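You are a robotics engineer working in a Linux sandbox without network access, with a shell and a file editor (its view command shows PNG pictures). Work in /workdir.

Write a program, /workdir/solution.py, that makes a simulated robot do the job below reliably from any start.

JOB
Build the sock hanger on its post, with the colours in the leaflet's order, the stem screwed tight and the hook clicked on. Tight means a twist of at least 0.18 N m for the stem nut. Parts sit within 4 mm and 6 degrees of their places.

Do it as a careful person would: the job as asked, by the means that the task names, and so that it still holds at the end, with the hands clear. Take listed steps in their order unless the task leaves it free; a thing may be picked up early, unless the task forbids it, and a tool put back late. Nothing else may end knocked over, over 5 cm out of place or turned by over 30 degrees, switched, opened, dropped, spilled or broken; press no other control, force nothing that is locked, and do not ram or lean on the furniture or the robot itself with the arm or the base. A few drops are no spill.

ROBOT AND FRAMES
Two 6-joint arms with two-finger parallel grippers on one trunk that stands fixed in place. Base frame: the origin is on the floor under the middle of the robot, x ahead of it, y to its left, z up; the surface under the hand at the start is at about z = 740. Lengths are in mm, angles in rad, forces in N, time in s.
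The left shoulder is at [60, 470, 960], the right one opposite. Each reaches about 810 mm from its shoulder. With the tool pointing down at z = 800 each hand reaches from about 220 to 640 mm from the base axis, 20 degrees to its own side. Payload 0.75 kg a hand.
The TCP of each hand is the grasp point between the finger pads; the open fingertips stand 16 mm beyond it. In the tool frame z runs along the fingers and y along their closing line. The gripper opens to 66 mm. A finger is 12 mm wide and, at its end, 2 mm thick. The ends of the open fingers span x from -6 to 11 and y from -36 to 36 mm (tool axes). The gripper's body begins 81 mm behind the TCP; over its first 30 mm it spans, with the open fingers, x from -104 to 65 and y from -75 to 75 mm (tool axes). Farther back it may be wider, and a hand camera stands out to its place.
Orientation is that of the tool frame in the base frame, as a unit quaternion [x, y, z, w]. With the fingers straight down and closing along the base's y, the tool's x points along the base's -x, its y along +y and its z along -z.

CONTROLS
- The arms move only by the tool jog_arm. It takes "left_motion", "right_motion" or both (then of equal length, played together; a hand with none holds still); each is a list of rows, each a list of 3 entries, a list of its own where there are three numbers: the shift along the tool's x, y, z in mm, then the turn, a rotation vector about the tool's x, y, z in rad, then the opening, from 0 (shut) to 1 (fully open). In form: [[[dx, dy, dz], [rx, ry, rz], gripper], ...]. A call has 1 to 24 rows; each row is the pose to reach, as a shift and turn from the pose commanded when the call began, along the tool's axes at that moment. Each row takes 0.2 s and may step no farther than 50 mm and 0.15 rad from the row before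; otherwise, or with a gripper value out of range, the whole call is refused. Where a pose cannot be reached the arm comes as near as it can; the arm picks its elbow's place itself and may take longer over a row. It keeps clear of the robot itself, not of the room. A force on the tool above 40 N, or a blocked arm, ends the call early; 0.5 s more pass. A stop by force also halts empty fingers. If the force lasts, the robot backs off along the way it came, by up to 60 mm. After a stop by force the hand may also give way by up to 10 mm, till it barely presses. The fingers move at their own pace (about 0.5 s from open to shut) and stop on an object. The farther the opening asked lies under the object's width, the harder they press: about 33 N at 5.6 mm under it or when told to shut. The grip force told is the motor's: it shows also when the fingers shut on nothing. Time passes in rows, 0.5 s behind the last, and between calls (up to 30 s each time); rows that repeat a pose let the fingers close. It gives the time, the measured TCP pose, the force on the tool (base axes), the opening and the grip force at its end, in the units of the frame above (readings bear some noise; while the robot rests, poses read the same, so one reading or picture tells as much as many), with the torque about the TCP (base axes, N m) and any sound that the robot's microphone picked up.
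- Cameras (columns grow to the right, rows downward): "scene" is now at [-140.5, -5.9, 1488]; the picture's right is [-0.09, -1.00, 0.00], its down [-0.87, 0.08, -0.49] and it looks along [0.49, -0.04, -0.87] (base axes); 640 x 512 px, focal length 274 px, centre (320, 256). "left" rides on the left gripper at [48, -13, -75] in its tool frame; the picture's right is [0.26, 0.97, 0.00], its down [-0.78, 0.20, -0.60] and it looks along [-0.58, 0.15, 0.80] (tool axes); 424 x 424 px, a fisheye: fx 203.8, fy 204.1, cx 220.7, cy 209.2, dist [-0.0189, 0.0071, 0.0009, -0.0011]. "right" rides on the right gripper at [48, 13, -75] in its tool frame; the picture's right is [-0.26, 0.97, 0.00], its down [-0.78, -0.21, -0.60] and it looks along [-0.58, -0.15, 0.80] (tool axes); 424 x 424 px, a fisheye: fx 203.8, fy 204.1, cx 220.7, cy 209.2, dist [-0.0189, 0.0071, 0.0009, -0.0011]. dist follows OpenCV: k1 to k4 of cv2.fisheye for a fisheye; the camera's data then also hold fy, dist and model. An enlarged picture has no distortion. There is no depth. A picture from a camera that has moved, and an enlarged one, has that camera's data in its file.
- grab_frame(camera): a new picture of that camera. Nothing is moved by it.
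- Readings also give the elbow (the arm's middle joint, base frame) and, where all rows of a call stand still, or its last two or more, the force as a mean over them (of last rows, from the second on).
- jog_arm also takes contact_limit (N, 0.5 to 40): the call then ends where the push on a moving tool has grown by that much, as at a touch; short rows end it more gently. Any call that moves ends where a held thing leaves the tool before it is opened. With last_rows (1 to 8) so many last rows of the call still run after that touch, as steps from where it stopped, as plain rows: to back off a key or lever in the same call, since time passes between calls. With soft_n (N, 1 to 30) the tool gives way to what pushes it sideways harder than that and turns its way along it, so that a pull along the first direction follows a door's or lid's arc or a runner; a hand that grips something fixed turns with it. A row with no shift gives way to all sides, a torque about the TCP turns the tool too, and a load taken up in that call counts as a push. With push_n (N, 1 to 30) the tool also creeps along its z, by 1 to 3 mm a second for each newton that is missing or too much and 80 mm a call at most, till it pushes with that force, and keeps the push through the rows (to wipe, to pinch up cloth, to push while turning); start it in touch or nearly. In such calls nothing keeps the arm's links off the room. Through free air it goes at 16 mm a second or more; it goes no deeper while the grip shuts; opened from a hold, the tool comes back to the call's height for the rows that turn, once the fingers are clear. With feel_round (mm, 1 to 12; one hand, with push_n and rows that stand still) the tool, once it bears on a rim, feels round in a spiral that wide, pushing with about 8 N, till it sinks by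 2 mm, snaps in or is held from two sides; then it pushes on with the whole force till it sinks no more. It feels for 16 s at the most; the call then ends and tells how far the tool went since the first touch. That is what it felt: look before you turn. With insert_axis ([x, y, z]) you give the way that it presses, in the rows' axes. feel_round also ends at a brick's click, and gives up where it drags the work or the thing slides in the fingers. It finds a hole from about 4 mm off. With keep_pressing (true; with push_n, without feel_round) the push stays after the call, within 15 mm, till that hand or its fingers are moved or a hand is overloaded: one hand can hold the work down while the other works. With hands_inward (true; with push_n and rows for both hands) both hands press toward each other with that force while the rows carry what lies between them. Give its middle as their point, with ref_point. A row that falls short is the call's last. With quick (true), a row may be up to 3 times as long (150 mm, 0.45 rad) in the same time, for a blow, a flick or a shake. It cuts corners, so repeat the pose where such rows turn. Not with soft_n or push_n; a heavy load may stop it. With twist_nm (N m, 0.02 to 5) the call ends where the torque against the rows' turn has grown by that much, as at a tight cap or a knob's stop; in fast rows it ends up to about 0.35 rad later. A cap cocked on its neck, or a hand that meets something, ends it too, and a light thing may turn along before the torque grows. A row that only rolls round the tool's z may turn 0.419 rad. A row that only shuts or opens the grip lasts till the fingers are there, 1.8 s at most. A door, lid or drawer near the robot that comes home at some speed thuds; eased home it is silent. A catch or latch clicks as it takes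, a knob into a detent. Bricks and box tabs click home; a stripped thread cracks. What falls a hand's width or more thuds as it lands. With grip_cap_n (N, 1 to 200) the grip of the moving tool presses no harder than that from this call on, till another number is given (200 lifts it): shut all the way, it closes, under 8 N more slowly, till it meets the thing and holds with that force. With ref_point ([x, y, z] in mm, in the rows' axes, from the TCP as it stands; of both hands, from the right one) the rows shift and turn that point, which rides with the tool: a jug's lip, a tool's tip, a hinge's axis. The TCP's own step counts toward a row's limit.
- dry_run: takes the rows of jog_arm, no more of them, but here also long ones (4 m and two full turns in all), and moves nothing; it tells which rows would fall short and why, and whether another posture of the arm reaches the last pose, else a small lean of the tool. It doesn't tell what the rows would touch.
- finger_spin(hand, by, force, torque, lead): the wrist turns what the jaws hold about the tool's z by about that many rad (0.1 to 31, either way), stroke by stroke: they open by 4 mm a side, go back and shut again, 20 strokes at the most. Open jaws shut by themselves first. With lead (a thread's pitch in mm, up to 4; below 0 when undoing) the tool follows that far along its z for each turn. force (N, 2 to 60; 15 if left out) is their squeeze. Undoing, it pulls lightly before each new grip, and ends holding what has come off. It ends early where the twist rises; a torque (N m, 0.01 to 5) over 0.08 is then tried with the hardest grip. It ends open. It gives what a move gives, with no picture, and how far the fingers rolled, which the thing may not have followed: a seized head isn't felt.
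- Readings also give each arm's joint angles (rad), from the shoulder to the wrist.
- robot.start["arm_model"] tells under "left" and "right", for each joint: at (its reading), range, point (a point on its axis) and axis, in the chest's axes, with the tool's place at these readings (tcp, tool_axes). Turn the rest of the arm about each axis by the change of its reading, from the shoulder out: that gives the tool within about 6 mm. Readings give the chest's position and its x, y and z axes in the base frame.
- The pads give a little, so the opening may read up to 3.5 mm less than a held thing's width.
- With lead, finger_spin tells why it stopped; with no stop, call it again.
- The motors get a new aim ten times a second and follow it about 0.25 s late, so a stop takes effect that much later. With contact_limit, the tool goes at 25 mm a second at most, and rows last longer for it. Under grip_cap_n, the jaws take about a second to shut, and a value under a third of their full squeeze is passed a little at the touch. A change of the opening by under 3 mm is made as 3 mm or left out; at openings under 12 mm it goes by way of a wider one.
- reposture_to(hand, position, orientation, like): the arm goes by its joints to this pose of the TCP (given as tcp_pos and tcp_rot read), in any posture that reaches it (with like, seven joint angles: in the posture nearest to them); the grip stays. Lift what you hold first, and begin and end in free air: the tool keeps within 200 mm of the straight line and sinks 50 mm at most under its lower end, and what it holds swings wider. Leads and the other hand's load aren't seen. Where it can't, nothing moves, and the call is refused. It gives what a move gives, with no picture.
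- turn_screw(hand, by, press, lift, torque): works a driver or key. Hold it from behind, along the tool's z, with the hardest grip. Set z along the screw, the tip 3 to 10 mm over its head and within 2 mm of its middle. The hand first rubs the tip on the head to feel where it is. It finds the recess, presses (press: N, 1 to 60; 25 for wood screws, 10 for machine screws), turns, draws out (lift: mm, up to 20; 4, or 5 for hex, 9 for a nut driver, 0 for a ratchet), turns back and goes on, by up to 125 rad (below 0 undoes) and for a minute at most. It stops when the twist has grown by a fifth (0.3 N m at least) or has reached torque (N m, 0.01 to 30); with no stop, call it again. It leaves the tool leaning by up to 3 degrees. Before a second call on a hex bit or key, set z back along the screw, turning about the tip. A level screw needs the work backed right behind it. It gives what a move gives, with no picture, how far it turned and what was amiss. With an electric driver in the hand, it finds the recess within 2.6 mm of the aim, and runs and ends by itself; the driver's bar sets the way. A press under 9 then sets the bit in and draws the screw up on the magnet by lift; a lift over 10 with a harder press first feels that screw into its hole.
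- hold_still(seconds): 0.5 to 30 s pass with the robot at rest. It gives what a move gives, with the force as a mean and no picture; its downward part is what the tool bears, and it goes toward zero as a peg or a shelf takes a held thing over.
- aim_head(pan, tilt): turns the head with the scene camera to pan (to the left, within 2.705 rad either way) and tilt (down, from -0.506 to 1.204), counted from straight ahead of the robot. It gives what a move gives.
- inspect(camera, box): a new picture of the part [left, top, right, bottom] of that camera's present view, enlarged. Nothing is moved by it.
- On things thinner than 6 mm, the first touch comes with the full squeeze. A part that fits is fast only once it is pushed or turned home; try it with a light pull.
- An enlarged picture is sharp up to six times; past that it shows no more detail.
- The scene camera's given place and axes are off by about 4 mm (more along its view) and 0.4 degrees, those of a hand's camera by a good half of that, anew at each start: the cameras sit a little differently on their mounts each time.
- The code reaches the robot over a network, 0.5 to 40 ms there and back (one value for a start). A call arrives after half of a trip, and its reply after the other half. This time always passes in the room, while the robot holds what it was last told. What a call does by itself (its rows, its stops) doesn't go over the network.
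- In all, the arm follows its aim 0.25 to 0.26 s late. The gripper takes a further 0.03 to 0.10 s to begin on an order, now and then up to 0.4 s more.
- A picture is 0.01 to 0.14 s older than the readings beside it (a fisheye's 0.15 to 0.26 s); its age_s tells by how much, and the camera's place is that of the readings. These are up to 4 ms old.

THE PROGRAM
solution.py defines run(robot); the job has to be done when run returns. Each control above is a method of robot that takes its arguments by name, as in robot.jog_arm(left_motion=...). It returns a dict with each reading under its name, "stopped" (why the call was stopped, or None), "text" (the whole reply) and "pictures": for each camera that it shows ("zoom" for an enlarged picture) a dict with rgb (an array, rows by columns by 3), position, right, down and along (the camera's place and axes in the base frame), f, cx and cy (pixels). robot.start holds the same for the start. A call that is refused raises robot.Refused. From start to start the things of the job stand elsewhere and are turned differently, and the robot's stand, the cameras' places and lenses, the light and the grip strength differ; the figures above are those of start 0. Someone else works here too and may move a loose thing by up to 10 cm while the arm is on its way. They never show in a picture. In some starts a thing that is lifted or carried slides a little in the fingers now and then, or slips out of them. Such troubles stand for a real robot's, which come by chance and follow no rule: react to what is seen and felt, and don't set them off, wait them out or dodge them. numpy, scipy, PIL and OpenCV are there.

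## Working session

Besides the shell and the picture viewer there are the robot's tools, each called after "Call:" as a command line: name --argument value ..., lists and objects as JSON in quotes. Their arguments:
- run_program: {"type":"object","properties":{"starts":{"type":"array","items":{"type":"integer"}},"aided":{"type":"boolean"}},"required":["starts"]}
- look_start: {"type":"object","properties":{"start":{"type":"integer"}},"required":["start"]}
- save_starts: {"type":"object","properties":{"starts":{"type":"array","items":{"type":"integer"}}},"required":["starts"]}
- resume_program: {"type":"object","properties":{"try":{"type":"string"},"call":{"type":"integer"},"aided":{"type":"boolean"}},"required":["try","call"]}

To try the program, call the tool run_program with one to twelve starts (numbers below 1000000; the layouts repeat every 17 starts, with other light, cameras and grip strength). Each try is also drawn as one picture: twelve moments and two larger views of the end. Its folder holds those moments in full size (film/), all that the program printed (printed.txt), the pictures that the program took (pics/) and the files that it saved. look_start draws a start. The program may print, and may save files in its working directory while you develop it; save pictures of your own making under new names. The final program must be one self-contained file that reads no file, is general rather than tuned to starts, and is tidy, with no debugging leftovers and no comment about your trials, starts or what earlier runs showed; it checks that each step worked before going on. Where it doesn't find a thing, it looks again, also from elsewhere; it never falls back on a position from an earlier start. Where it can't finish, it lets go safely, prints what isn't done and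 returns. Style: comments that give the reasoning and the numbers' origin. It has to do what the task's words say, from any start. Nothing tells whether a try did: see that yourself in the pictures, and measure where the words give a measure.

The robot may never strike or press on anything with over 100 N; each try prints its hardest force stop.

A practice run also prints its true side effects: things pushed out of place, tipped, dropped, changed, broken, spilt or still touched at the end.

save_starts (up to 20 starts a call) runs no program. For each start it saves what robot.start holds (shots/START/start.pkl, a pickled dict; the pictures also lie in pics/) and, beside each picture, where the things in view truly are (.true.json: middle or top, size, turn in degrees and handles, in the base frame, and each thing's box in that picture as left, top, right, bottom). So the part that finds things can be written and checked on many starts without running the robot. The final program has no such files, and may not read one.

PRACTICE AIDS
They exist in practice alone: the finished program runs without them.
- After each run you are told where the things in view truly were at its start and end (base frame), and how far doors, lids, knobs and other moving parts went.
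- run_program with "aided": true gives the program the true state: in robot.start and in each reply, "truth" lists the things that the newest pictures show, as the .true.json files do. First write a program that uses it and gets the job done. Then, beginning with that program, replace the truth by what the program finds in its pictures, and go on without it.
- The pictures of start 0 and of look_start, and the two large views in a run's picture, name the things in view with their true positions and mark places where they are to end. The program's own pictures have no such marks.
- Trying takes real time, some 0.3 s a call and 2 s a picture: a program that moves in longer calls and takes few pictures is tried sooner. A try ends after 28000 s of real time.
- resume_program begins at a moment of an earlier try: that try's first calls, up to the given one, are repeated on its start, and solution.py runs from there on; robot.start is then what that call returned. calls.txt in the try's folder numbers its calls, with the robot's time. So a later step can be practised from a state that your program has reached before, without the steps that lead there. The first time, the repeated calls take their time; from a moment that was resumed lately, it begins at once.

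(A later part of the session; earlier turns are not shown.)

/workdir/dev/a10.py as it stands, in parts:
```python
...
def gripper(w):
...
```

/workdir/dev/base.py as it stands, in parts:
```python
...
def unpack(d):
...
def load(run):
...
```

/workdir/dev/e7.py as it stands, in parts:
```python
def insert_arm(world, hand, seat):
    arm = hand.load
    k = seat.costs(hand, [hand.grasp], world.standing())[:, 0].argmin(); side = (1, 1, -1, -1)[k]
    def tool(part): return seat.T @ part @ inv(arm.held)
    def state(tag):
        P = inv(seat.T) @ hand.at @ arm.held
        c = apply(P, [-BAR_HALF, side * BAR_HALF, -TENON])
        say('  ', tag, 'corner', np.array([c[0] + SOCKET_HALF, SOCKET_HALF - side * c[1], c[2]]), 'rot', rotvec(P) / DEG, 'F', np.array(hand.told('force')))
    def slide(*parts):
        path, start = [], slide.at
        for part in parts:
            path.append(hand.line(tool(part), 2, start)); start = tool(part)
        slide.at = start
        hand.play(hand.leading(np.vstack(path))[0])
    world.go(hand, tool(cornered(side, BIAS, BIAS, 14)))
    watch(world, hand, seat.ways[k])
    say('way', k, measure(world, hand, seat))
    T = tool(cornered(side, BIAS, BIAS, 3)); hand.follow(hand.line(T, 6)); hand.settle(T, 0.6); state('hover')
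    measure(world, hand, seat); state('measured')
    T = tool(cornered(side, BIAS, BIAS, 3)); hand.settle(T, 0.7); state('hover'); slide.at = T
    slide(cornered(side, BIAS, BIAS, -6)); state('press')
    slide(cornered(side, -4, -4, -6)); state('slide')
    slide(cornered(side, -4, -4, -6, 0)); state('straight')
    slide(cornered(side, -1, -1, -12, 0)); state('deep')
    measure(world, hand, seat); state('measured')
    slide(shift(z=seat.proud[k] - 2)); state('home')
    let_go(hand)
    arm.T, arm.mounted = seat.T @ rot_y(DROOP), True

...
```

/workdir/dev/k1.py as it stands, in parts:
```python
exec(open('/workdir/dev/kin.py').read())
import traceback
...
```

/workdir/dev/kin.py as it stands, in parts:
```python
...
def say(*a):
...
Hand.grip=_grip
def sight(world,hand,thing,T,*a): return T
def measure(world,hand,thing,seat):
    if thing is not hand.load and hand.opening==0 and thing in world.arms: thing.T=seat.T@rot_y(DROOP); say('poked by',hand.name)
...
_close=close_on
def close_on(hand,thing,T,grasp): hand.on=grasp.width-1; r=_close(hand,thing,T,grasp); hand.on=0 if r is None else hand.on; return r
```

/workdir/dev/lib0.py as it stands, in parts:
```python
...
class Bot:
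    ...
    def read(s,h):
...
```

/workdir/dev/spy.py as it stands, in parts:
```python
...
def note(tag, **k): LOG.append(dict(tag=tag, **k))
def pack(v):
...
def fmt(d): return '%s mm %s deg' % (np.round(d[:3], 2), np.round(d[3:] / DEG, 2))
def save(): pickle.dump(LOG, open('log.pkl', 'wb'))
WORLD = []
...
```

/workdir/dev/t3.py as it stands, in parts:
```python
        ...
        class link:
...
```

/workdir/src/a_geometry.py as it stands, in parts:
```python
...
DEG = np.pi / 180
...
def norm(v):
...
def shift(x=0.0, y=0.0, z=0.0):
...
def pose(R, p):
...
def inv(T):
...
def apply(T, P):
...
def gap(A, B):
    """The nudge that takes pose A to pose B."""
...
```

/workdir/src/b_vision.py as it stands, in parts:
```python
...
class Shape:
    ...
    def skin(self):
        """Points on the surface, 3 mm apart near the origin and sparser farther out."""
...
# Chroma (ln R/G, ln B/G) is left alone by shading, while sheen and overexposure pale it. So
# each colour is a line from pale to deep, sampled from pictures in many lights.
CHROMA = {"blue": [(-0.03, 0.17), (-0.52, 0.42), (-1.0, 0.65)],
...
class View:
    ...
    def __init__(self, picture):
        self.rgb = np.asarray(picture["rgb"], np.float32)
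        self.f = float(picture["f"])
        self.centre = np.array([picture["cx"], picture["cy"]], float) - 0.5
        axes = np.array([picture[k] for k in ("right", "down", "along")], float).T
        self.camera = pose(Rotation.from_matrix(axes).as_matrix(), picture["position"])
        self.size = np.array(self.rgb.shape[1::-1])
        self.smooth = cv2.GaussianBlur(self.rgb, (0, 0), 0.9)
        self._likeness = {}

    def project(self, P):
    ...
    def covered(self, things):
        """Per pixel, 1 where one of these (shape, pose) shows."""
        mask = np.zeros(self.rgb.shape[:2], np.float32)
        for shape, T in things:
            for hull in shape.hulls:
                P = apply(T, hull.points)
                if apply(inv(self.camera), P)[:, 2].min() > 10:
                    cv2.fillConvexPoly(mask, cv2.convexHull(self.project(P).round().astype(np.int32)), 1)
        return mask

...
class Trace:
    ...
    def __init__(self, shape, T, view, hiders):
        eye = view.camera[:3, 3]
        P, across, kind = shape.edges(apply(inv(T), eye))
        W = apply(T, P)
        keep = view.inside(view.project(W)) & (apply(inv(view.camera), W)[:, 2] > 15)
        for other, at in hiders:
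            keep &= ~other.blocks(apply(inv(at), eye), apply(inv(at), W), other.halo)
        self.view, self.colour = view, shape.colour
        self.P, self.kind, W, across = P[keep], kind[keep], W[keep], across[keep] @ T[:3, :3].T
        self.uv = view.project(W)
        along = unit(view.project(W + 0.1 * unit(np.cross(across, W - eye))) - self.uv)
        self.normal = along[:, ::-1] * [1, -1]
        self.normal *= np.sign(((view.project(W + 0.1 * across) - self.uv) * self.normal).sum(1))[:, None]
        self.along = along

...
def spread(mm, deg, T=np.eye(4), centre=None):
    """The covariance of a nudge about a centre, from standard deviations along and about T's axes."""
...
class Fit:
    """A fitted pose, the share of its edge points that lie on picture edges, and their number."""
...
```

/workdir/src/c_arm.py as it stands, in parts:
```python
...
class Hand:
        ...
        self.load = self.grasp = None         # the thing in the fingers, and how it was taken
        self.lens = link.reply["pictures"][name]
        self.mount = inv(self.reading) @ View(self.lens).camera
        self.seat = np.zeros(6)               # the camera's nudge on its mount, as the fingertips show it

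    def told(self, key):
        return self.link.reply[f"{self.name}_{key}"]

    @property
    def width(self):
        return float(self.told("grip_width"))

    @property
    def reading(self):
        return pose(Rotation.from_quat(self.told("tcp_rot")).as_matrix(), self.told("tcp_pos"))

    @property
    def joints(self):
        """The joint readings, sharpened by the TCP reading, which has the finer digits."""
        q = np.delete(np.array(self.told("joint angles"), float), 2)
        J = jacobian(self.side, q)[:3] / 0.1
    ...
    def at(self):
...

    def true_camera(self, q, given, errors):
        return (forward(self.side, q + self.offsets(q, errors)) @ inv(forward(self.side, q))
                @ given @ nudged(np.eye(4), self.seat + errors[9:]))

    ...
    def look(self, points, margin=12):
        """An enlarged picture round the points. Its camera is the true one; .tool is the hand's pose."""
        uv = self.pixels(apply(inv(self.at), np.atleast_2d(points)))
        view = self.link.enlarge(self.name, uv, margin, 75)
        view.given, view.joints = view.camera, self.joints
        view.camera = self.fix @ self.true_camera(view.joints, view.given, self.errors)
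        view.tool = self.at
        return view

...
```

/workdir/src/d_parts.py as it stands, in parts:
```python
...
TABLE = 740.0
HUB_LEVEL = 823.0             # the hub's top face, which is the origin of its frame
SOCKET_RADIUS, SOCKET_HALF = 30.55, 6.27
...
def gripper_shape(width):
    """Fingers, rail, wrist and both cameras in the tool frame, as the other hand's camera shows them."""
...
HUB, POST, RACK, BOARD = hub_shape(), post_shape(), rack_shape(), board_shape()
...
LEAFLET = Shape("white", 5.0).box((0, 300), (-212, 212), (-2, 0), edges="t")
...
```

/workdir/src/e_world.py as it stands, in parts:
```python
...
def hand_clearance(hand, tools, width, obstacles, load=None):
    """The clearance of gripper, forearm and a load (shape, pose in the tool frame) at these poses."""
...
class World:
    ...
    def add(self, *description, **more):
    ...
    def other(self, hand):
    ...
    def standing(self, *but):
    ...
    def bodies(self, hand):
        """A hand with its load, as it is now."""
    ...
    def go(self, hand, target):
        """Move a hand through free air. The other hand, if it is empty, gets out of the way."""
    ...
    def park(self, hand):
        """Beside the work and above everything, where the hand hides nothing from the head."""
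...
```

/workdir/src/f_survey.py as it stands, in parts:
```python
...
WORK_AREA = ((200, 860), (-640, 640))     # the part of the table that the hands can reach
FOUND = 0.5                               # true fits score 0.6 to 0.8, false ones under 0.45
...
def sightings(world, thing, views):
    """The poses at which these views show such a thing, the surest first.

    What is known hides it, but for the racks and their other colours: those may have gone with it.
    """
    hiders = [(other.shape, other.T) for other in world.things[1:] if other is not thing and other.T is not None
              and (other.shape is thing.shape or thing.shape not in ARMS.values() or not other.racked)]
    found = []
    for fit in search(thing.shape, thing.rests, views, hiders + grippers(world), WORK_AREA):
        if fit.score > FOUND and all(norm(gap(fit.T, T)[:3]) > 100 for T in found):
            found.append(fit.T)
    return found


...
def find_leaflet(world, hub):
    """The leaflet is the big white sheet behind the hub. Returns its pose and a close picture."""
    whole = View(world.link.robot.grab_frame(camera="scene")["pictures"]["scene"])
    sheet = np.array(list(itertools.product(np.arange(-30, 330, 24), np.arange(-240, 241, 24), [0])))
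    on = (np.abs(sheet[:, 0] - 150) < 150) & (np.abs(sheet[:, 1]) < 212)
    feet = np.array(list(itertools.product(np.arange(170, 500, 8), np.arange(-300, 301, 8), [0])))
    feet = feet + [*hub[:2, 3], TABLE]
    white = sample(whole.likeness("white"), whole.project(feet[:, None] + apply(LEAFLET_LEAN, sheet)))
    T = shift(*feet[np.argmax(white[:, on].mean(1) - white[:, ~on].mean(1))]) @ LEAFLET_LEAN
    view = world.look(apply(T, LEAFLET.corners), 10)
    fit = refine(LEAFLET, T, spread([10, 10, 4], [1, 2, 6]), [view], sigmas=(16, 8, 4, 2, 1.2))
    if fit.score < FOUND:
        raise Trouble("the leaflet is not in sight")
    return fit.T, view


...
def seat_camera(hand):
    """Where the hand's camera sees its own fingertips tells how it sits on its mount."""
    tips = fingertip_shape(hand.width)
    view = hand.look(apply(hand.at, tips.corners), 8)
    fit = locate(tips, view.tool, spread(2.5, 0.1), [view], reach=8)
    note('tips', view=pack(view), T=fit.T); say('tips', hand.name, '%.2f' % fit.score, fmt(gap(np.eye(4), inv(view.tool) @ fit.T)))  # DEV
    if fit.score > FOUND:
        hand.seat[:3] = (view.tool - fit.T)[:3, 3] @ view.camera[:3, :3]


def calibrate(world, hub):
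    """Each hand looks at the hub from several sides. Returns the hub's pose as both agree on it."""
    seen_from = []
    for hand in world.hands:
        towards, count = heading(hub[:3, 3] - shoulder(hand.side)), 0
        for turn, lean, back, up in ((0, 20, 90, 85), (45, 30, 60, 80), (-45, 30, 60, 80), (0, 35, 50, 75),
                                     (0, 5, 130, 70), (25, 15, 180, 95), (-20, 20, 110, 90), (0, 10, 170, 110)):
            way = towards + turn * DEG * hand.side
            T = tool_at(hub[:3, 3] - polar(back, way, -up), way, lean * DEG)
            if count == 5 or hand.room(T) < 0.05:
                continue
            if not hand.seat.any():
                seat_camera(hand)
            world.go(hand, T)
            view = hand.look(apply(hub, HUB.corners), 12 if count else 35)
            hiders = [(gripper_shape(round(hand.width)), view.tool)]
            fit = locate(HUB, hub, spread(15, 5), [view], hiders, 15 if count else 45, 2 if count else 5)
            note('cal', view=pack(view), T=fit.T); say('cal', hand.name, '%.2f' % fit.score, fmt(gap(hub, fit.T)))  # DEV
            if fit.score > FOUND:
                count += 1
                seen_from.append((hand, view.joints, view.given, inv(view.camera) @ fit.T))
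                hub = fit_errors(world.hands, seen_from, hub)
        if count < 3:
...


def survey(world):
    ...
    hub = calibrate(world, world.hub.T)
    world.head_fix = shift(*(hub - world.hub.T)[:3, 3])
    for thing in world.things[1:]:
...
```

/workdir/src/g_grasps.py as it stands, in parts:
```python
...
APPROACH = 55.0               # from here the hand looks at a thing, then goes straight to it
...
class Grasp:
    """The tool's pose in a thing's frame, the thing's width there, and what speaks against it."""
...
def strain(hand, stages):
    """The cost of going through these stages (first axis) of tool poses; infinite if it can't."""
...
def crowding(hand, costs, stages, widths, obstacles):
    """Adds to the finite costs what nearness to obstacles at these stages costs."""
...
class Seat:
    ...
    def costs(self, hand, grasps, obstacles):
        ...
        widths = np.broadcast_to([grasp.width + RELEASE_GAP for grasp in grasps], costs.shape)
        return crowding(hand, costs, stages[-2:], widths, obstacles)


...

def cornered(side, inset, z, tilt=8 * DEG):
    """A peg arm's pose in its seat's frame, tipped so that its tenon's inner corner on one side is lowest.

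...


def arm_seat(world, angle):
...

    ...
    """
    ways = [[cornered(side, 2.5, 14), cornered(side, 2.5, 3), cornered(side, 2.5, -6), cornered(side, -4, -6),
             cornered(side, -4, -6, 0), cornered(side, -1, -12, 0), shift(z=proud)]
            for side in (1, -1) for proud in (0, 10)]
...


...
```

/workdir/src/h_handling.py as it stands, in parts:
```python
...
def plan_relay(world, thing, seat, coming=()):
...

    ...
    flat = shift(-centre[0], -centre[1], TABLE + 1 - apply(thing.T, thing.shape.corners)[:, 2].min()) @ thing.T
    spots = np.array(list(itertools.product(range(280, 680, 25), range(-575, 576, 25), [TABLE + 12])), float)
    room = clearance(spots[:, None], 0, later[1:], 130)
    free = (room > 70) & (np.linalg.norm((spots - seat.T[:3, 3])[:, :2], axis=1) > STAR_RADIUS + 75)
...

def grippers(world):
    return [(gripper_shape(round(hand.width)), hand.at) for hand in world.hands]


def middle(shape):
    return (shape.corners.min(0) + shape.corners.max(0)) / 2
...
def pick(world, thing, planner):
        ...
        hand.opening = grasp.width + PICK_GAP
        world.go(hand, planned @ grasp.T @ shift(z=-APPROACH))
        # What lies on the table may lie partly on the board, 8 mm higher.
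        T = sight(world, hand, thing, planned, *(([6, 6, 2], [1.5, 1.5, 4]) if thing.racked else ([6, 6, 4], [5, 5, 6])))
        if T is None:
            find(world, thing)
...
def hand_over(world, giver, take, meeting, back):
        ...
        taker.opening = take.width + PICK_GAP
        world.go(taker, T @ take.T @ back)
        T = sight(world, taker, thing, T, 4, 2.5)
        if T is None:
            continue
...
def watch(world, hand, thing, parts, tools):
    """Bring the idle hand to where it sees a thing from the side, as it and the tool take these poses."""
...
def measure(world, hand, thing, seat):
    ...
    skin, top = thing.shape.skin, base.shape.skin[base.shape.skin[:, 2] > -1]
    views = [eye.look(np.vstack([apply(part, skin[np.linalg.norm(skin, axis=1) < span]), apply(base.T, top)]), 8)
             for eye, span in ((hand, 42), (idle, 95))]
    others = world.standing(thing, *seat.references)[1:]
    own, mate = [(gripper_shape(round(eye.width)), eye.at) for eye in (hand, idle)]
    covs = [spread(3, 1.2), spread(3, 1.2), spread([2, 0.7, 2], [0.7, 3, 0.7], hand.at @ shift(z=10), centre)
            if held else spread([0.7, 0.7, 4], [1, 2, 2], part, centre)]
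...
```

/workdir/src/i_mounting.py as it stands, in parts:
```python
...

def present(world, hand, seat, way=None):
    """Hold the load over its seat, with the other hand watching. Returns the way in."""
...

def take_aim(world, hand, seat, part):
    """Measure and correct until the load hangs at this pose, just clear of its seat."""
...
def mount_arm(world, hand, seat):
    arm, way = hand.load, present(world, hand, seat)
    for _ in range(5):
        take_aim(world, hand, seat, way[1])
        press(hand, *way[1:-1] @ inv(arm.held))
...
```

```bash
cd /workdir && export OMP_NUM_THREADS=1 OPENBLAS_NUM_THREADS=1 && python3 dev/showm.py 016_start9 10:14 1 2 && grep -n -E "deep|seated|close|TROUBLE" runs/016_start5/printed.txt runs/016_start3/printed.txt | cut -d: -f3- | cut -c1-120; sed -n 60,75p runs/016_start9/calls.txt | cut -c1-300
```

```text
38
  66 close left width 26.4 [ 0.27 -0.19 -0.42] mm [-0.08  0.11 -0.07] deg
  89 close right width 17.0 [ 0.26 -0.97 -0.37] mm [ 0.15 -0.06 -0.16] deg
 111 close left width 10.8 [ 0.23 -1.21  0.88] mm [-0.1   0.33  0.1 ] deg
 139   deep [-0.41  0.29 10.1 ] mm [-0.16 -0.14 -0.08] deg
 147   seated True [ 0.28 -0.49  0.39] mm [-2.02  1.37  0.05] deg
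 167 close right width 10.8 [ 0.19 -0.06  0.13] mm [ 0.06 -0.11  0.21] deg
 200   deep [-0.26 -0.31  8.84] mm [ 0.23 -0.28  0.28] deg
 209   seated True [0.37 0.15 0.75] mm [ 0.99  0.84 -0.17] deg
 224 close left width 10.8 [-0.86  0.12 -0.25] mm [-0.02  0.07  0.03] deg
 259   deep [-2.86 -0.49 21.8 ] mm [-0.2   0.91  0.12] deg
 279   deep [-2.91 -1.14 21.53] mm [-0.03  0.92 -0.02] deg
 297   deep [-0.55  0.76  7.59] mm [-0.18 -0.26 -0.14] deg
 305   seated True [0.37 0.09 0.58] mm [-0.96  0.93  0.09] deg
 318 close right width 10.9 [ 1.23 -0.43 -0.06] mm [-0.06  0.12 -0.11] deg
 332 close left width 10.8 [ 0.26  0.87 -1.28] mm [-0.05 -0.09  0.05] deg
 367   deep [-0.91 -0.36  9.94] mm [ 0.18 -0.15 -0.24] deg
 374   seated True [ 0.06 -0.03  0.67] mm [ 1.57  1.25 -0.02] deg
 385 close left width 10.7 [ 0.4  -0.5   0.54] mm [-0.01  0.04  0.03] deg
 419   deep [ 1.31 -0.12 10.41] mm [-0.27 -0.19 -0.33] deg
 427   seated True [0.34 0.01 0.74] mm [-0.92  1.46  0.36] deg
 437 close right width 10.8 [ 0.09 -0.11  0.03] mm [ 0.14 -0.03 -0.18] deg
 452 close left width 10.9 [-0.18  0.1   0.18] mm [-0.02  0.01  0.06] deg
 479   deep [-0.48  0.96  9.48] mm [-0.28  0.18  0.29] deg
 486   seated True [-0.48 -1.22  0.68] mm [1.36 1.99 1.77] deg
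 496 close left width 10.9 [ 0.94  0.17 -0.52] mm [ 0.03  0.13 -0.12] deg
 514 close right width 10.9 [-0.33  0.26 -0.29] mm [0.12 0.03 0.08] deg
 546   deep [-1.07  0.15  8.73] mm [-0.1  -0.06 -0.24] deg
 553   seated True [-0.11  0.83  2.98] mm [-0.94  1.64 -0.7 ] deg
 578   seated True [0.04 0.01 0.45] mm [-2.2   1.76  0.02] deg
 591 close right width 10.8 [ 0.13  0.06 -0.95] mm [ 0.21 -0.09  0.  ] deg
 624   deep [-0.8  -1.26  8.57] mm [-0.26 -0.15  0.33] deg
 634   seated True [1.85 0.02 0.59] mm [ 1.06 -0.01 -0.85] deg
  70 close right width 26.8 [ 0.94 -0.57 -1.13] mm [-0.06  0.14  0.06] deg
  92 close right width 16.9 [ 0.62 -0.74  0.26] mm [-0.05  0.03  0.18] deg
 115 close left width 10.9 [ 0.63 -1.57 -1.52] mm [ 0.24 -0.04  0.27] deg
 140   deep [ 0.45 -0.24  6.66] mm [ 0.05 -0.37  0.37] deg
 148   seated True [ 0.31 -0.21  0.38] mm [-0.42  1.63  0.23] deg
 159 close right width 10.9 [ 0.11 -0.39 -0.11] mm [-0.04  0.06  0.07] deg
 192   deep [ 0.23 -0.03  6.63] mm [-0.06 -0.08 -0.34] deg
 200   seated True [0.36 0.47 0.54] mm [0.69 1.34 0.24] deg
 216 close left width 10.9 [-0.96 -1.    0.66] mm [ 0.11 -0.21 -0.18] deg
 250   deep [0.28 0.72 4.04] mm [ 0.12 -0.64 -0.24] deg
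 258   seated True [ 0.64 -0.01  0.85] mm [-1.31  0.92 -0.  ] deg
 269 close right width 10.9 [-0.43 -0.38 -0.28] mm [ 0.1  -0.07 -0.02] deg
 284 close left width 10.9 [-0.36 -0.66  1.03] mm [ 0.11 -0.08 -0.34] deg
 311   deep [-0.75  0.16 11.66] mm [-0.01 -0.13  0.1 ] deg
 318   seated True [0.33 0.18 0.2 ] mm [1.26 1.73 0.09] deg
 333 close left width 10.9 [-0.49 -0.15  0.59] mm [-0.09 -0.01  0.03] deg
 355 close right width 10.9 [-0.1   0.01 -0.49] mm [ 0.18 -0.08  0.27] deg
 385   deep [ 0.52  0.   12.73] mm [ 0.42 -0.13  0.01] deg
 392   seated True [-0.14 -0.28  0.51] mm [0.14 1.42 0.05] deg
 402 close right width 10.9 [0.15 0.1  0.51] mm [-0.04 -0.02 -0.  ] deg
 439   deep [0.45 0.49 7.88] mm [ 0.17 -0.06  0.41] deg
 447   seated True [ 0.42 -0.    0.67] mm [-0.12  1.27  0.43] deg
 462 close right width 10.9 [-0.18 -0.91  0.08] mm [-0.09 -0.23  0.32] deg
 464 TROUBLE the right arm was stopped: stopped in row 6 (right hand): the held thing left the tool; the commanded pose 
60 98.1 s inspect
61 98.1 s inspect
62 100.6 s jog_arm
63 101.9 s jog_arm
64 104.1 s jog_arm
65 105.1 s hold_still
66 105.1 s inspect
67 105.2 s inspect
68 111.5 s jog_arm
69 116.4 s jog_arm
70 116.4 s inspect
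71 118.4 s jog_arm
72 120.1 s jog_arm
73 120.8 s reposture_to
74 122.2 s jog_arm
75 124.1 s jog_arm
```

View /workdir/pics/m.png

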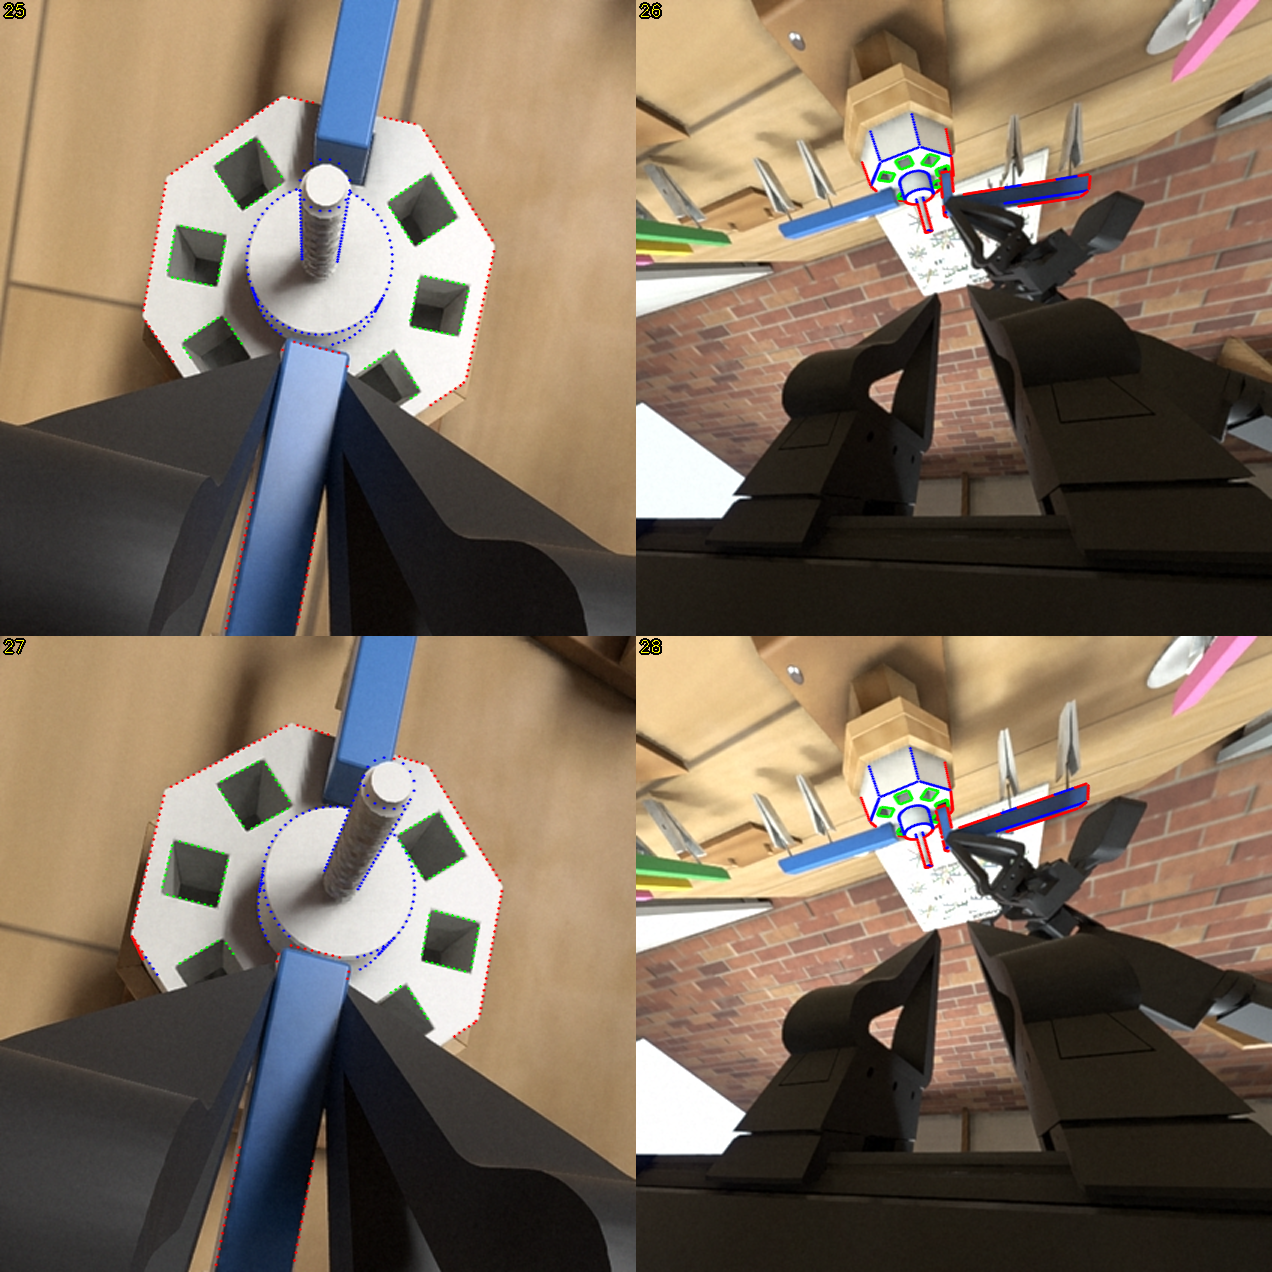

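```bash
cd /workdir && export OMP_NUM_THREADS=1 OPENBLAS_NUM_THREADS=1 && cat > dev/t12.py <<'E'
exec(open('/workdir/dev/base.py').read())
for run in ('016_start9','016_start5'):
  for i,e in enumerate(load(run)):
    if e['tag']=='measure' and e['k']==1 and i<60:
        v=unpack(e['view']); print(run,i,round(v.f),v.centre,v.project(e['centre']),norm(v.camera[:3,3]-e['centre']).__round__(), (inv(v.tool)@v.camera)[:3,2])
E
python3 dev/t12.py; ls runs/016_start9/pics | head -40; cat runs/016_start9/pics/*right*.json | head -c 600
```

```text
016_start9 15 156 [ 88.8 333.9] [114.8  229.76] 211 [-0.58  0.15  0.8 ]
016_start9 17 159 [ 82.6 340.1] [109.9  234.98] 211 [-0.58  0.15  0.8 ]
016_start9 19 165 [ 70.1 352.6] [ 98.79 244.06] 211 [-0.58  0.15  0.8 ]
016_start9 21 169 [ 61.  361.6] [ 90.92 250.71] 210 [-0.58  0.15  0.8 ]
016_start9 24 99 [211.3 211.3] [203.8 114.5] 212 [-0.58 -0.15  0.8 ]
016_start9 26 99 [211.3 211.3] [203.92 113.4 ] 214 [-0.58 -0.15  0.8 ]
016_start9 28 99 [211.3 211.3] [204.02 112.97] 214 [-0.58 -0.15  0.8 ]
016_start9 30 99 [211.3 211.3] [203.35 112.19] 214 [-0.58 -0.15  0.8 ]
016_start9 32 99 [211.3 211.3] [203.2  112.21] 215 [-0.58 -0.15  0.8 ]
016_start9 34 99 [211.3 211.3] [203.08 112.16] 215 [-0.58 -0.15  0.8 ]
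016_start9 36 99 [211.3 211.3] [203.07 111.52] 214 [-0.58 -0.15  0.8 ]
016_start9 38 99 [211.3 211.3] [203.   111.75] 214 [-0.58 -0.15  0.8 ]
016_start9 40 99 [211.3 211.3] [203.02 111.71] 214 [-0.58 -0.15  0.8 ]
016_start9 42 99 [211.3 211.3] [202.98 111.29] 214 [-0.58 -0.15  0.8 ]
016_start9 44 99 [211.3 211.3] [203.01 111.48] 214 [-0.58 -0.15  0.8 ]
016_start9 46 99 [211.3 211.3] [202.98 111.51] 214 [-0.58 -0.15  0.8 ]
016_start9 48 99 [211.3 211.3] [203.02 111.39] 214 [-0.58 -0.15  0.8 ]
016_start9 50 99 [211.3 211.3] [203.03 111.32] 213 [-0.58 -0.15  0.8 ]
016_start9 52 99 [211.3 211.3] [202.93 111.32] 214 [-0.58 -0.15  0.8 ]
016_start5 17 149 [103.6 319. ] [ 97.56 181.06] 253 [-0.58 -0.15  0.8 ]
016_start5 19 148 [104.8 317.8] [ 98.41 178.66] 252 [-0.58 -0.15  0.8 ]
016_start5 21 256 [209.  484.9] [196.32 243.83] 252 [-0.58 -0.15  0.8 ]
016_start5 23 258 [214.7 488.1] [200.79 244.71] 250 [-0.58 -0.15  0.8 ]
016_start5 28 153 [328.2 328.2] [297.9  202.82] 212 [-0.58  0.15  0.8 ]
016_start5 30 155 [331.9 331.9] [303.67 209.68] 212 [-0.58  0.15  0.8 ]
016_start5 32 163 [349.3 349.3] [318.98 219.69] 212 [-0.58  0.16  0.8 ]
016_start5 34 166 [355.6 355.6] [324.84 222.63] 213 [-0.58  0.15  0.8 ]
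016_start5 37 152 [325.7 325.7] [301.31 224.45] 210 [-0.58 -0.15  0.8 ]
016_start5 39 157 [336.8 336.8] [306.34 231.12] 210 [-0.58 -0.15  0.8 ]
016_start5 41 162 [346.8 346.8] [314.4 238. ] 210 [-0.58 -0.15  0.8 ]
016_start5 43 157 [335.6 335.6] [303.65 230.77] 210 [-0.58 -0.15  0.8 ]
016_start5 45 159 [340.6 340.6] [307.78 233.73] 210 [-0.58 -0.15  0.8 ]
016_start5 47 163 [348.1 348.1] [313.99 238.93] 210 [-0.58 -0.15  0.8 ]
016_start5 49 157 [335.6 335.6] [302.22 230.76] 211 [-0.58 -0.15  0.8 ]
016_start5 51 159 [340.6 340.6] [306.99 233.72] 210 [-0.58 -0.15  0.8 ]
016_start5 53 167 [358.1 358.1] [322.43 245.78] 210 [-0.58 -0.15  0.8 ]
016_start5 55 171 [365.7 365.7] [328.97 250.93] 210 [-0.58 -0.15  0.8 ]
016_start5 59 295 [245.  479.4] [189.09 271.24] 212 [-0.58 -0.15  0.8 ]
000_left.json
000_left.png
000_right.json
000_right.png
000_scene.json
000_scene.png
006_zoom.json
006_zoom.png
007_zoom.json
007_zoom.png
008_zoom.json
008_zoom.png
009_scene.json
009_scene.png
010_zoom.json
010_zoom.png
011_zoom.json
011_zoom.png
014_zoom.json
014_zoom.png
017_zoom.json
017_zoom.png
019_zoom.json
019_zoom.png
022_zoom.json
022_zoom.png
024_zoom.json
024_zoom.png
027_zoom.json
027_zoom.png
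029_zoom.json
029_zoom.png
032_zoom.json
032_zoom.png
034_zoom.json
034_zoom.png
037_zoom.json
037_zoom.png
039_zoom.json
039_zoom.png
{"position": [257.7, -165.7, 1152.7], "right": [0.2529, 0.9674, -0.0129], "down": [0.7814, -0.1964, 0.5923], "along": [0.5704, -0.1599, -0.8057], "f": 203.8, "cx": 220.7, "cy": 209.2, "fy": 204.1, "dist": [-0.0189, 0.0071, 0.0009, -0.0011], "model": "fisheye", "age_s": 0.211}
```

```bash
cd /workdir && python3 - <<'E'
def sub(p,*pairs):
    s=open(p).read()
    for a,b in pairs:
        assert s.count(a)==1,(p,a,s.count(a))
        s=s.replace(a,b)
    open(p,'w').write(s)
sub('src/b_vision.py',
("        self._likeness = {}\n","        self.hiders = []                      # the gripper that carries the camera\n        self._likeness = {}\n"),
("        for shape, T in things:\n            for hull in shape.hulls:","        for shape, T in things + self.hiders:\n            for hull in shape.hulls:"),
("        for other, at in hiders:\n","        for other, at in list(hiders) + view.hiders:\n"))
sub('src/c_arm.py',
("        view.tool = self.at\n","        view.hiders = [self.gripper]\n"),
("Its camera is the true one; .tool is the hand's pose.","Its camera is the true one, not the one given."),
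("    def true_camera(self","    @property\n    def gripper(self):\n        return gripper_shape(round(self.width)), self.at\n\n    def true_camera(self"))
sub('src/f_survey.py',
("hiders + grippers(world), WORK_AREA","hiders + [hand.gripper for hand in world.hands], WORK_AREA"),
("    fit = locate(tips, view.tool, spread(2.5, 0.1), [view], reach=8)\n","    view.hiders = []\n    fit = locate(tips, hand.at, spread(2.5, 0.1), [view], reach=8)\n"),
("inv(view.tool) @ fit.T)))  # DEV","inv(hand.at) @ fit.T)))  # DEV"),
("(view.tool - fit.T)","(hand.at - fit.T)"),
("            hiders = [(gripper_shape(round(hand.width)), view.tool)]\n",""),
("[view], hiders, 15 if count","[view], [], 15 if count"))
sub('src/d_parts.py',
("HUB_LEVEL = 823.0 ","TABLE_FRONT, TABLE_SIDE = 230.0, 650.0    # from the post that is screwed to it to the table's edges\nHUB_LEVEL = 823.0 "))
s=open('src/h_handling.py').read()
old=s[s.index("def grippers(world):"):s.index("def middle(shape)")]
s=s.replace(old,"")
old=s[s.index("def sight(world"):s.index("def close_on(")]
s=s.replace(old,'''def sight(world, hand, thing, T, front, mm, deg):
    """Go to the pose front and find a thing that is at T, give or take so much. Returns its pose or None.

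    One picture tells the distance badly, so the hand also looks from beside, on its way there.
    """
    mate = world.other(hand)
    asides = front @ np.array([shift(x, y, z) for y in (55, -55) for x, z in ((0, -15), (0, -50), (-40, -15), (40, -15))])
    costs = strain(hand, asides[None]) + np.linalg.norm(asides[:, :3, 3] - hand.at[:3, 3], axis=1) / 300
    costs[hand_clearance(hand, asides, hand.opening, world.standing() + world.bodies(mate)) < 15] = np.inf
    views = []
    for tool in [asides[costs.argmin()], front] if np.isfinite(costs).any() else [front]:
        world.go(hand, tool)
        views.insert(0, hand.look(apply(T, thing.shape.corners[:len(thing.shape.corners)]), 20))
    cov = spread(mm, deg, shift(*apply(T, middle(thing.shape))), T[:3, 3])
    fit = locate(thing.shape, T, cov, views, world.standing(thing)[1:] + [mate.gripper], 2.5 * np.max(mm))
    for view in views: note('sight', view=pack(view), T=fit.T, guess=T, name=thing.name)  # DEV
    say('sight', thing.name, len(views), '%.2f' % fit.score, fmt(gap(T, fit.T)))  # DEV
    return fit.T if fit.score > FOUND else None


'''.replace("corners[:len(thing.shape.corners)]","corners"))
open('src/h_handling.py','w').write(s)
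sub('src/h_handling.py',
("""        world.go(hand, planned @ grasp.T @ shift(z=-APPROACH))
        # What lies on the table may lie partly on the board, 8 mm higher.
        T = sight(world, hand, thing, planned, *(([6, 6, 2], [1.5, 1.5, 4]) if thing.racked else ([6, 6, 4], [5, 5, 6])))
""","""        # What lies on the table may lie partly on the board, and so aslant.
        T = sight(world, hand, thing, planned, planned @ grasp.T @ shift(z=-APPROACH), [6, 6, 3],
                  [1, 1, 4] if thing.racked else [5, 5, 6])
"""),
("""        world.go(taker, T @ take.T @ back)
        T = sight(world, taker, thing, T, 4, 2.5)
""","""        T = sight(world, taker, thing, T, T @ take.T @ back, 4, 2.5)
"""),
("""    spots = np.array(list(itertools.product(range(280, 680, 25), range(-575, 576, 25), [TABLE + 12])), float)
""","""    spots = np.array(list(itertools.product(np.arange(90 - TABLE_FRONT, 200, 25), np.arange(90 - TABLE_SIDE, TABLE_SIDE - 89, 25),
                                            [TABLE + 12]))) + [*seat.T[:2, 3], 0]
"""),
("""    views = [eye.look(np.vstack([apply(part, skin[np.linalg.norm(skin, axis=1) < span]), apply(base.T, top)]), 8)
             for eye, span in ((hand, 42), (idle, 95))]
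    others = world.standing(thing, *seat.references)[1:]
    own, mate = [(gripper_shape(round(eye.width)), eye.at) for eye in (hand, idle)]
""","""    points = np.vstack([apply(part, skin[np.linalg.norm(skin, axis=1) < 45]), apply(base.T, top)])
    views = [hand.look(points, 6), idle.look(points, 6)]
    others = world.standing(thing, *seat.references)[1:]
    own, mate = hand.gripper, idle.gripper
"""))
sub('src/g_grasps.py',
("tilt=8 * DEG","tilt=12 * DEG"),
("""    ways = [[cornered(side, 2.5, 14), cornered(side, 2.5, 3), cornered(side, 2.5, -6), cornered(side, -4, -6),
             cornered(side, -4, -6, 0), cornered(side, -1, -12, 0), shift(z=proud)]""",
"""    ways = [[cornered(side, 4, 14), cornered(side, 4, 3), cornered(side, 4, -8), cornered(side, -4, -8),
             cornered(side, -4, -7, 0), cornered(side, -1, -12, 0), shift(z=proud)]"""),
("        return crowding(hand, costs, stages[-2:], widths, obstacles)","        return crowding(hand, costs, stages[[-2, -1, 1]], widths, obstacles)"))
s=open('src/i_mounting.py').read()
old=s[s.index("def present("):s.index("def take_aim(")]
s=s.replace(old,'''def present(world, hand, seat, attempt=0):
    """Hold the load over its seat, with the other hand watching. Returns the way in, another at each attempt."""
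    thing, mate = hand.load, world.other(hand)
    costs = seat.costs(hand, [hand.grasp], world.standing())[:, 0]
    ways = seat.ways[np.argsort(costs)[:max(1, min(2, (costs < costs.min() + 0.9).sum()))]]
    way = ways[attempt % len(ways)]
    tools = way @ inv(thing.held)
    if norm((mate.at - seat.T)[:3, 3]) < 170:
        world.park(mate)
    world.go(hand, tools[0])
    watch(world, hand, thing, way[[0, -1]], np.array([tools[0], tools[-1], tools[-1] @ shift(z=-APPROACH)]))
    return way


''')
s=s.replace("""    arm, way = hand.load, present(world, hand, seat)
    for _ in range(5):
""","""    arm = hand.load
    for attempt in range(5):
        way = present(world, hand, seat, attempt)
""")
open('src/i_mounting.py','w').write(s)
sub('dev/kin.py',("def sight(world,hand,thing,T,*a): return T\n","""Hand.look=lambda h,*a:None
def locate(shape,T,*a,**k): return Fit(T,0.8,100)
"""))
E
cat >> dev/spy.py <<'E'
class Counted:
    """Counts the robot's calls, so that a try can be resumed."""
    def __init__(s, robot, start=None, n=0): s.robot, s.start, s.Refused, s.n = robot, start or robot.start, robot.Refused, n
    def __getattr__(s, name):
        def call(**k):
            r = getattr(s.robot, name)(**k); s.n += 1
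            if name not in ('inspect', 'grab_frame'): s.last = s.n
            return r
        return call
HAND_KEYS = ('errors', 'fix', 'lead', 'command', 'opening', 'seat', 'mount')
def snap(W, label, **more):
    R = W.link.robot
    start = {k: v for k, v in R.start.items() if k not in ('pictures', 'text', 'truth')}
    start['pictures'] = {c: {**p, 'rgb': np.shape(p['rgb'])} for c, p in R.start['pictures'].items()}
    note('snap', label=label, call=R.n, start=start, head_fix=W.head_fix, more=more, time=W.link.reply['time_s'],
         things=[(t.name, t.T, t.held, t.mounted) for t in W.things],
         hands=[({k: np.copy(getattr(h, k)) if getattr(h, k) is not None else None for k in HAND_KEYS}, h.load and W.things.index(h.load), h.grasp and dict(h.grasp.__dict__)) for h in W.hands])
    save()
def restore(robot, S):
    start = dict(S['start']); start['pictures'] = {c: {**p, 'rgb': np.zeros(p['rgb'], np.uint8)} for c, p in start['pictures'].items()}
    W = World(Counted(robot, start, S['call'])); WORLD.append(W); W.head_fix = S['head_fix']
    for name, *_ in S['things'][len(W.things):]: W.add(name, dict(post=POST, leaflet=LEAFLET, rack=RACK, board=BOARD)[name])
    for t, (_, t.T, t.held, t.mounted) in zip(W.things, S['things']): pass
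    for h, (d, load, grasp) in zip(W.hands, S['hands']):
        h.__dict__.update(d); h.opening = float(h.opening); h.load = load and W.things[load]; h.grasp = grasp and Grasp(**grasp)
    W.link.call('hold_still', seconds=0.5)
    return W
E
python3 - <<'E'
p='/workdir/dev/spy.py'; s=open(p).read()
s=s.replace("    for t, (_, t.T, t.held, t.mounted) in zip(W.things, S['things']): pass\n","    for t, row in zip(W.things, S['things']): t.T, t.held, t.mounted = row[1:]\n"); open(p,'w').write(s)
E
cat > dev/resume.py <<'E'
# resume.py RUN LABEL experiment.py : build with the snapshot embedded as STATE
import sys, glob, pickle, base64, zlib, subprocess
d = sorted(glob.glob('/workdir/runs/%s*' % sys.argv[1]))[0]
snaps = [e for e in pickle.load(open(d + '/log.pkl', 'rb')) if e['tag'] == 'snap']
print([(e['label'], e['call'], round(e['time'])) for e in snaps])
S = [e for e in snaps if e['label'] == sys.argv[2]][-1]
open('/tmp/state.py', 'w').write("\nimport base64, zlib\nSTATE = pickle.loads(zlib.decompress(base64.b64decode(%r)))\n" % base64.b64encode(zlib.compress(pickle.dumps(S))))
subprocess.run(['python3', '/workdir/dev/build.py', '/workdir/dev/spy.py', '/tmp/state.py', sys.argv[3]], check=True)
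print('try', d.split('/')[-1], 'call', S['call']); print(''.join(open(d + '/calls.txt').readlines()[max(0, S['call'] - 2):S['call'] + 1]))
E
grep -n "view.tool\|grippers(" src/*.py; head -5 runs/016_start9/calls.txt
export OMP_NUM_THREADS=1 OPENBLAS_NUM_THREADS=1 && (python3 dev/k1.py 'range(0,17,2)' > /tmp/k_even.txt 2>&1 & python3 dev/k1.py 'range(1,17,2)' > /tmp/k_odd.txt 2>&1; wait); cat /tmp/k_even.txt /tmp/k_odd.txt
```

```text
1 0.8 s reposture_to
2 4.3 s jog_arm
3 5.1 s reposture_to
4 8.0 s jog_arm
5 8.1 s inspect
   0 disc -> [590. 315.] 6s
   0 stem nut -> [ 615. -510.] 20s
   0 hook -> [ 466. -561.] 29s
0 ok rows 2434 61s
   2 hook -> [ 616. -511.] 15s
2 ok rows 2213 51s
   4 disc -> [615. 315.] 8s
   4 stem nut -> [ 390. -510.] 22s
4 ok rows 2414 53s
   6 stem nut -> [ 590. -535.] 7s
   6 hook -> [ 341. -561.] 14s
6 ok rows 2461 43s
   8 stem nut -> [565. 465.] 4s
   8 hook -> [ 565. -560.] 9s
8 ok rows 2828 32s
   10 disc -> [590. 465.] 6s
   10 hook -> [ 415. -561.] 20s
10 ok rows 2229 50s
   12 stem nut -> [615. 465.] 20s
   12 hook -> [ 390. -510.] 31s
12 ok rows 2295 68s
   14 disc -> [490. 440.] 11s
   14 hook -> [ 489. -510.] 20s
14 ok rows 2361 48s
   16 stem nut -> [ 565. -610.] 6s
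   16 hook -> [ 340. -610.] 11s
16 ok rows 2362 38s
   1 stem nut -> [ 616. -510.] 11s
   1 hook -> [ 467. -561.] 17s
1 ok rows 2689 48s
   3 disc -> [ 415. -535.] 6s
   3 hook -> [ 590. -510.] 10s
3 TROUBLE the green peg arm cannot be taken so that it can be mounted 23s
   5 disc -> [640. 315.] 3s
   5 hook -> [ 489. -486.] 6s
5 TROUBLE the pink peg arm cannot be taken so that it can be mounted 33s
   7 disc -> [665. 340.] 5s
   7 stem nut -> [ 440. -485.] 10s
7 TROUBLE no place from which to watch the blue peg arm 14s
9 ok rows 2245 44s
   11 hook -> [ 540. -410.] 11s
11 ok rows 2374 41s
   13 disc -> [615. 315.] 5s
   13 stem nut -> [ 615. -485.] 10s
13 ok rows 2309 34s
   15 stem nut -> [ 640. -560.] 4s
15 TROUBLE the green peg arm cannot be taken so that it can be mounted 24s
```

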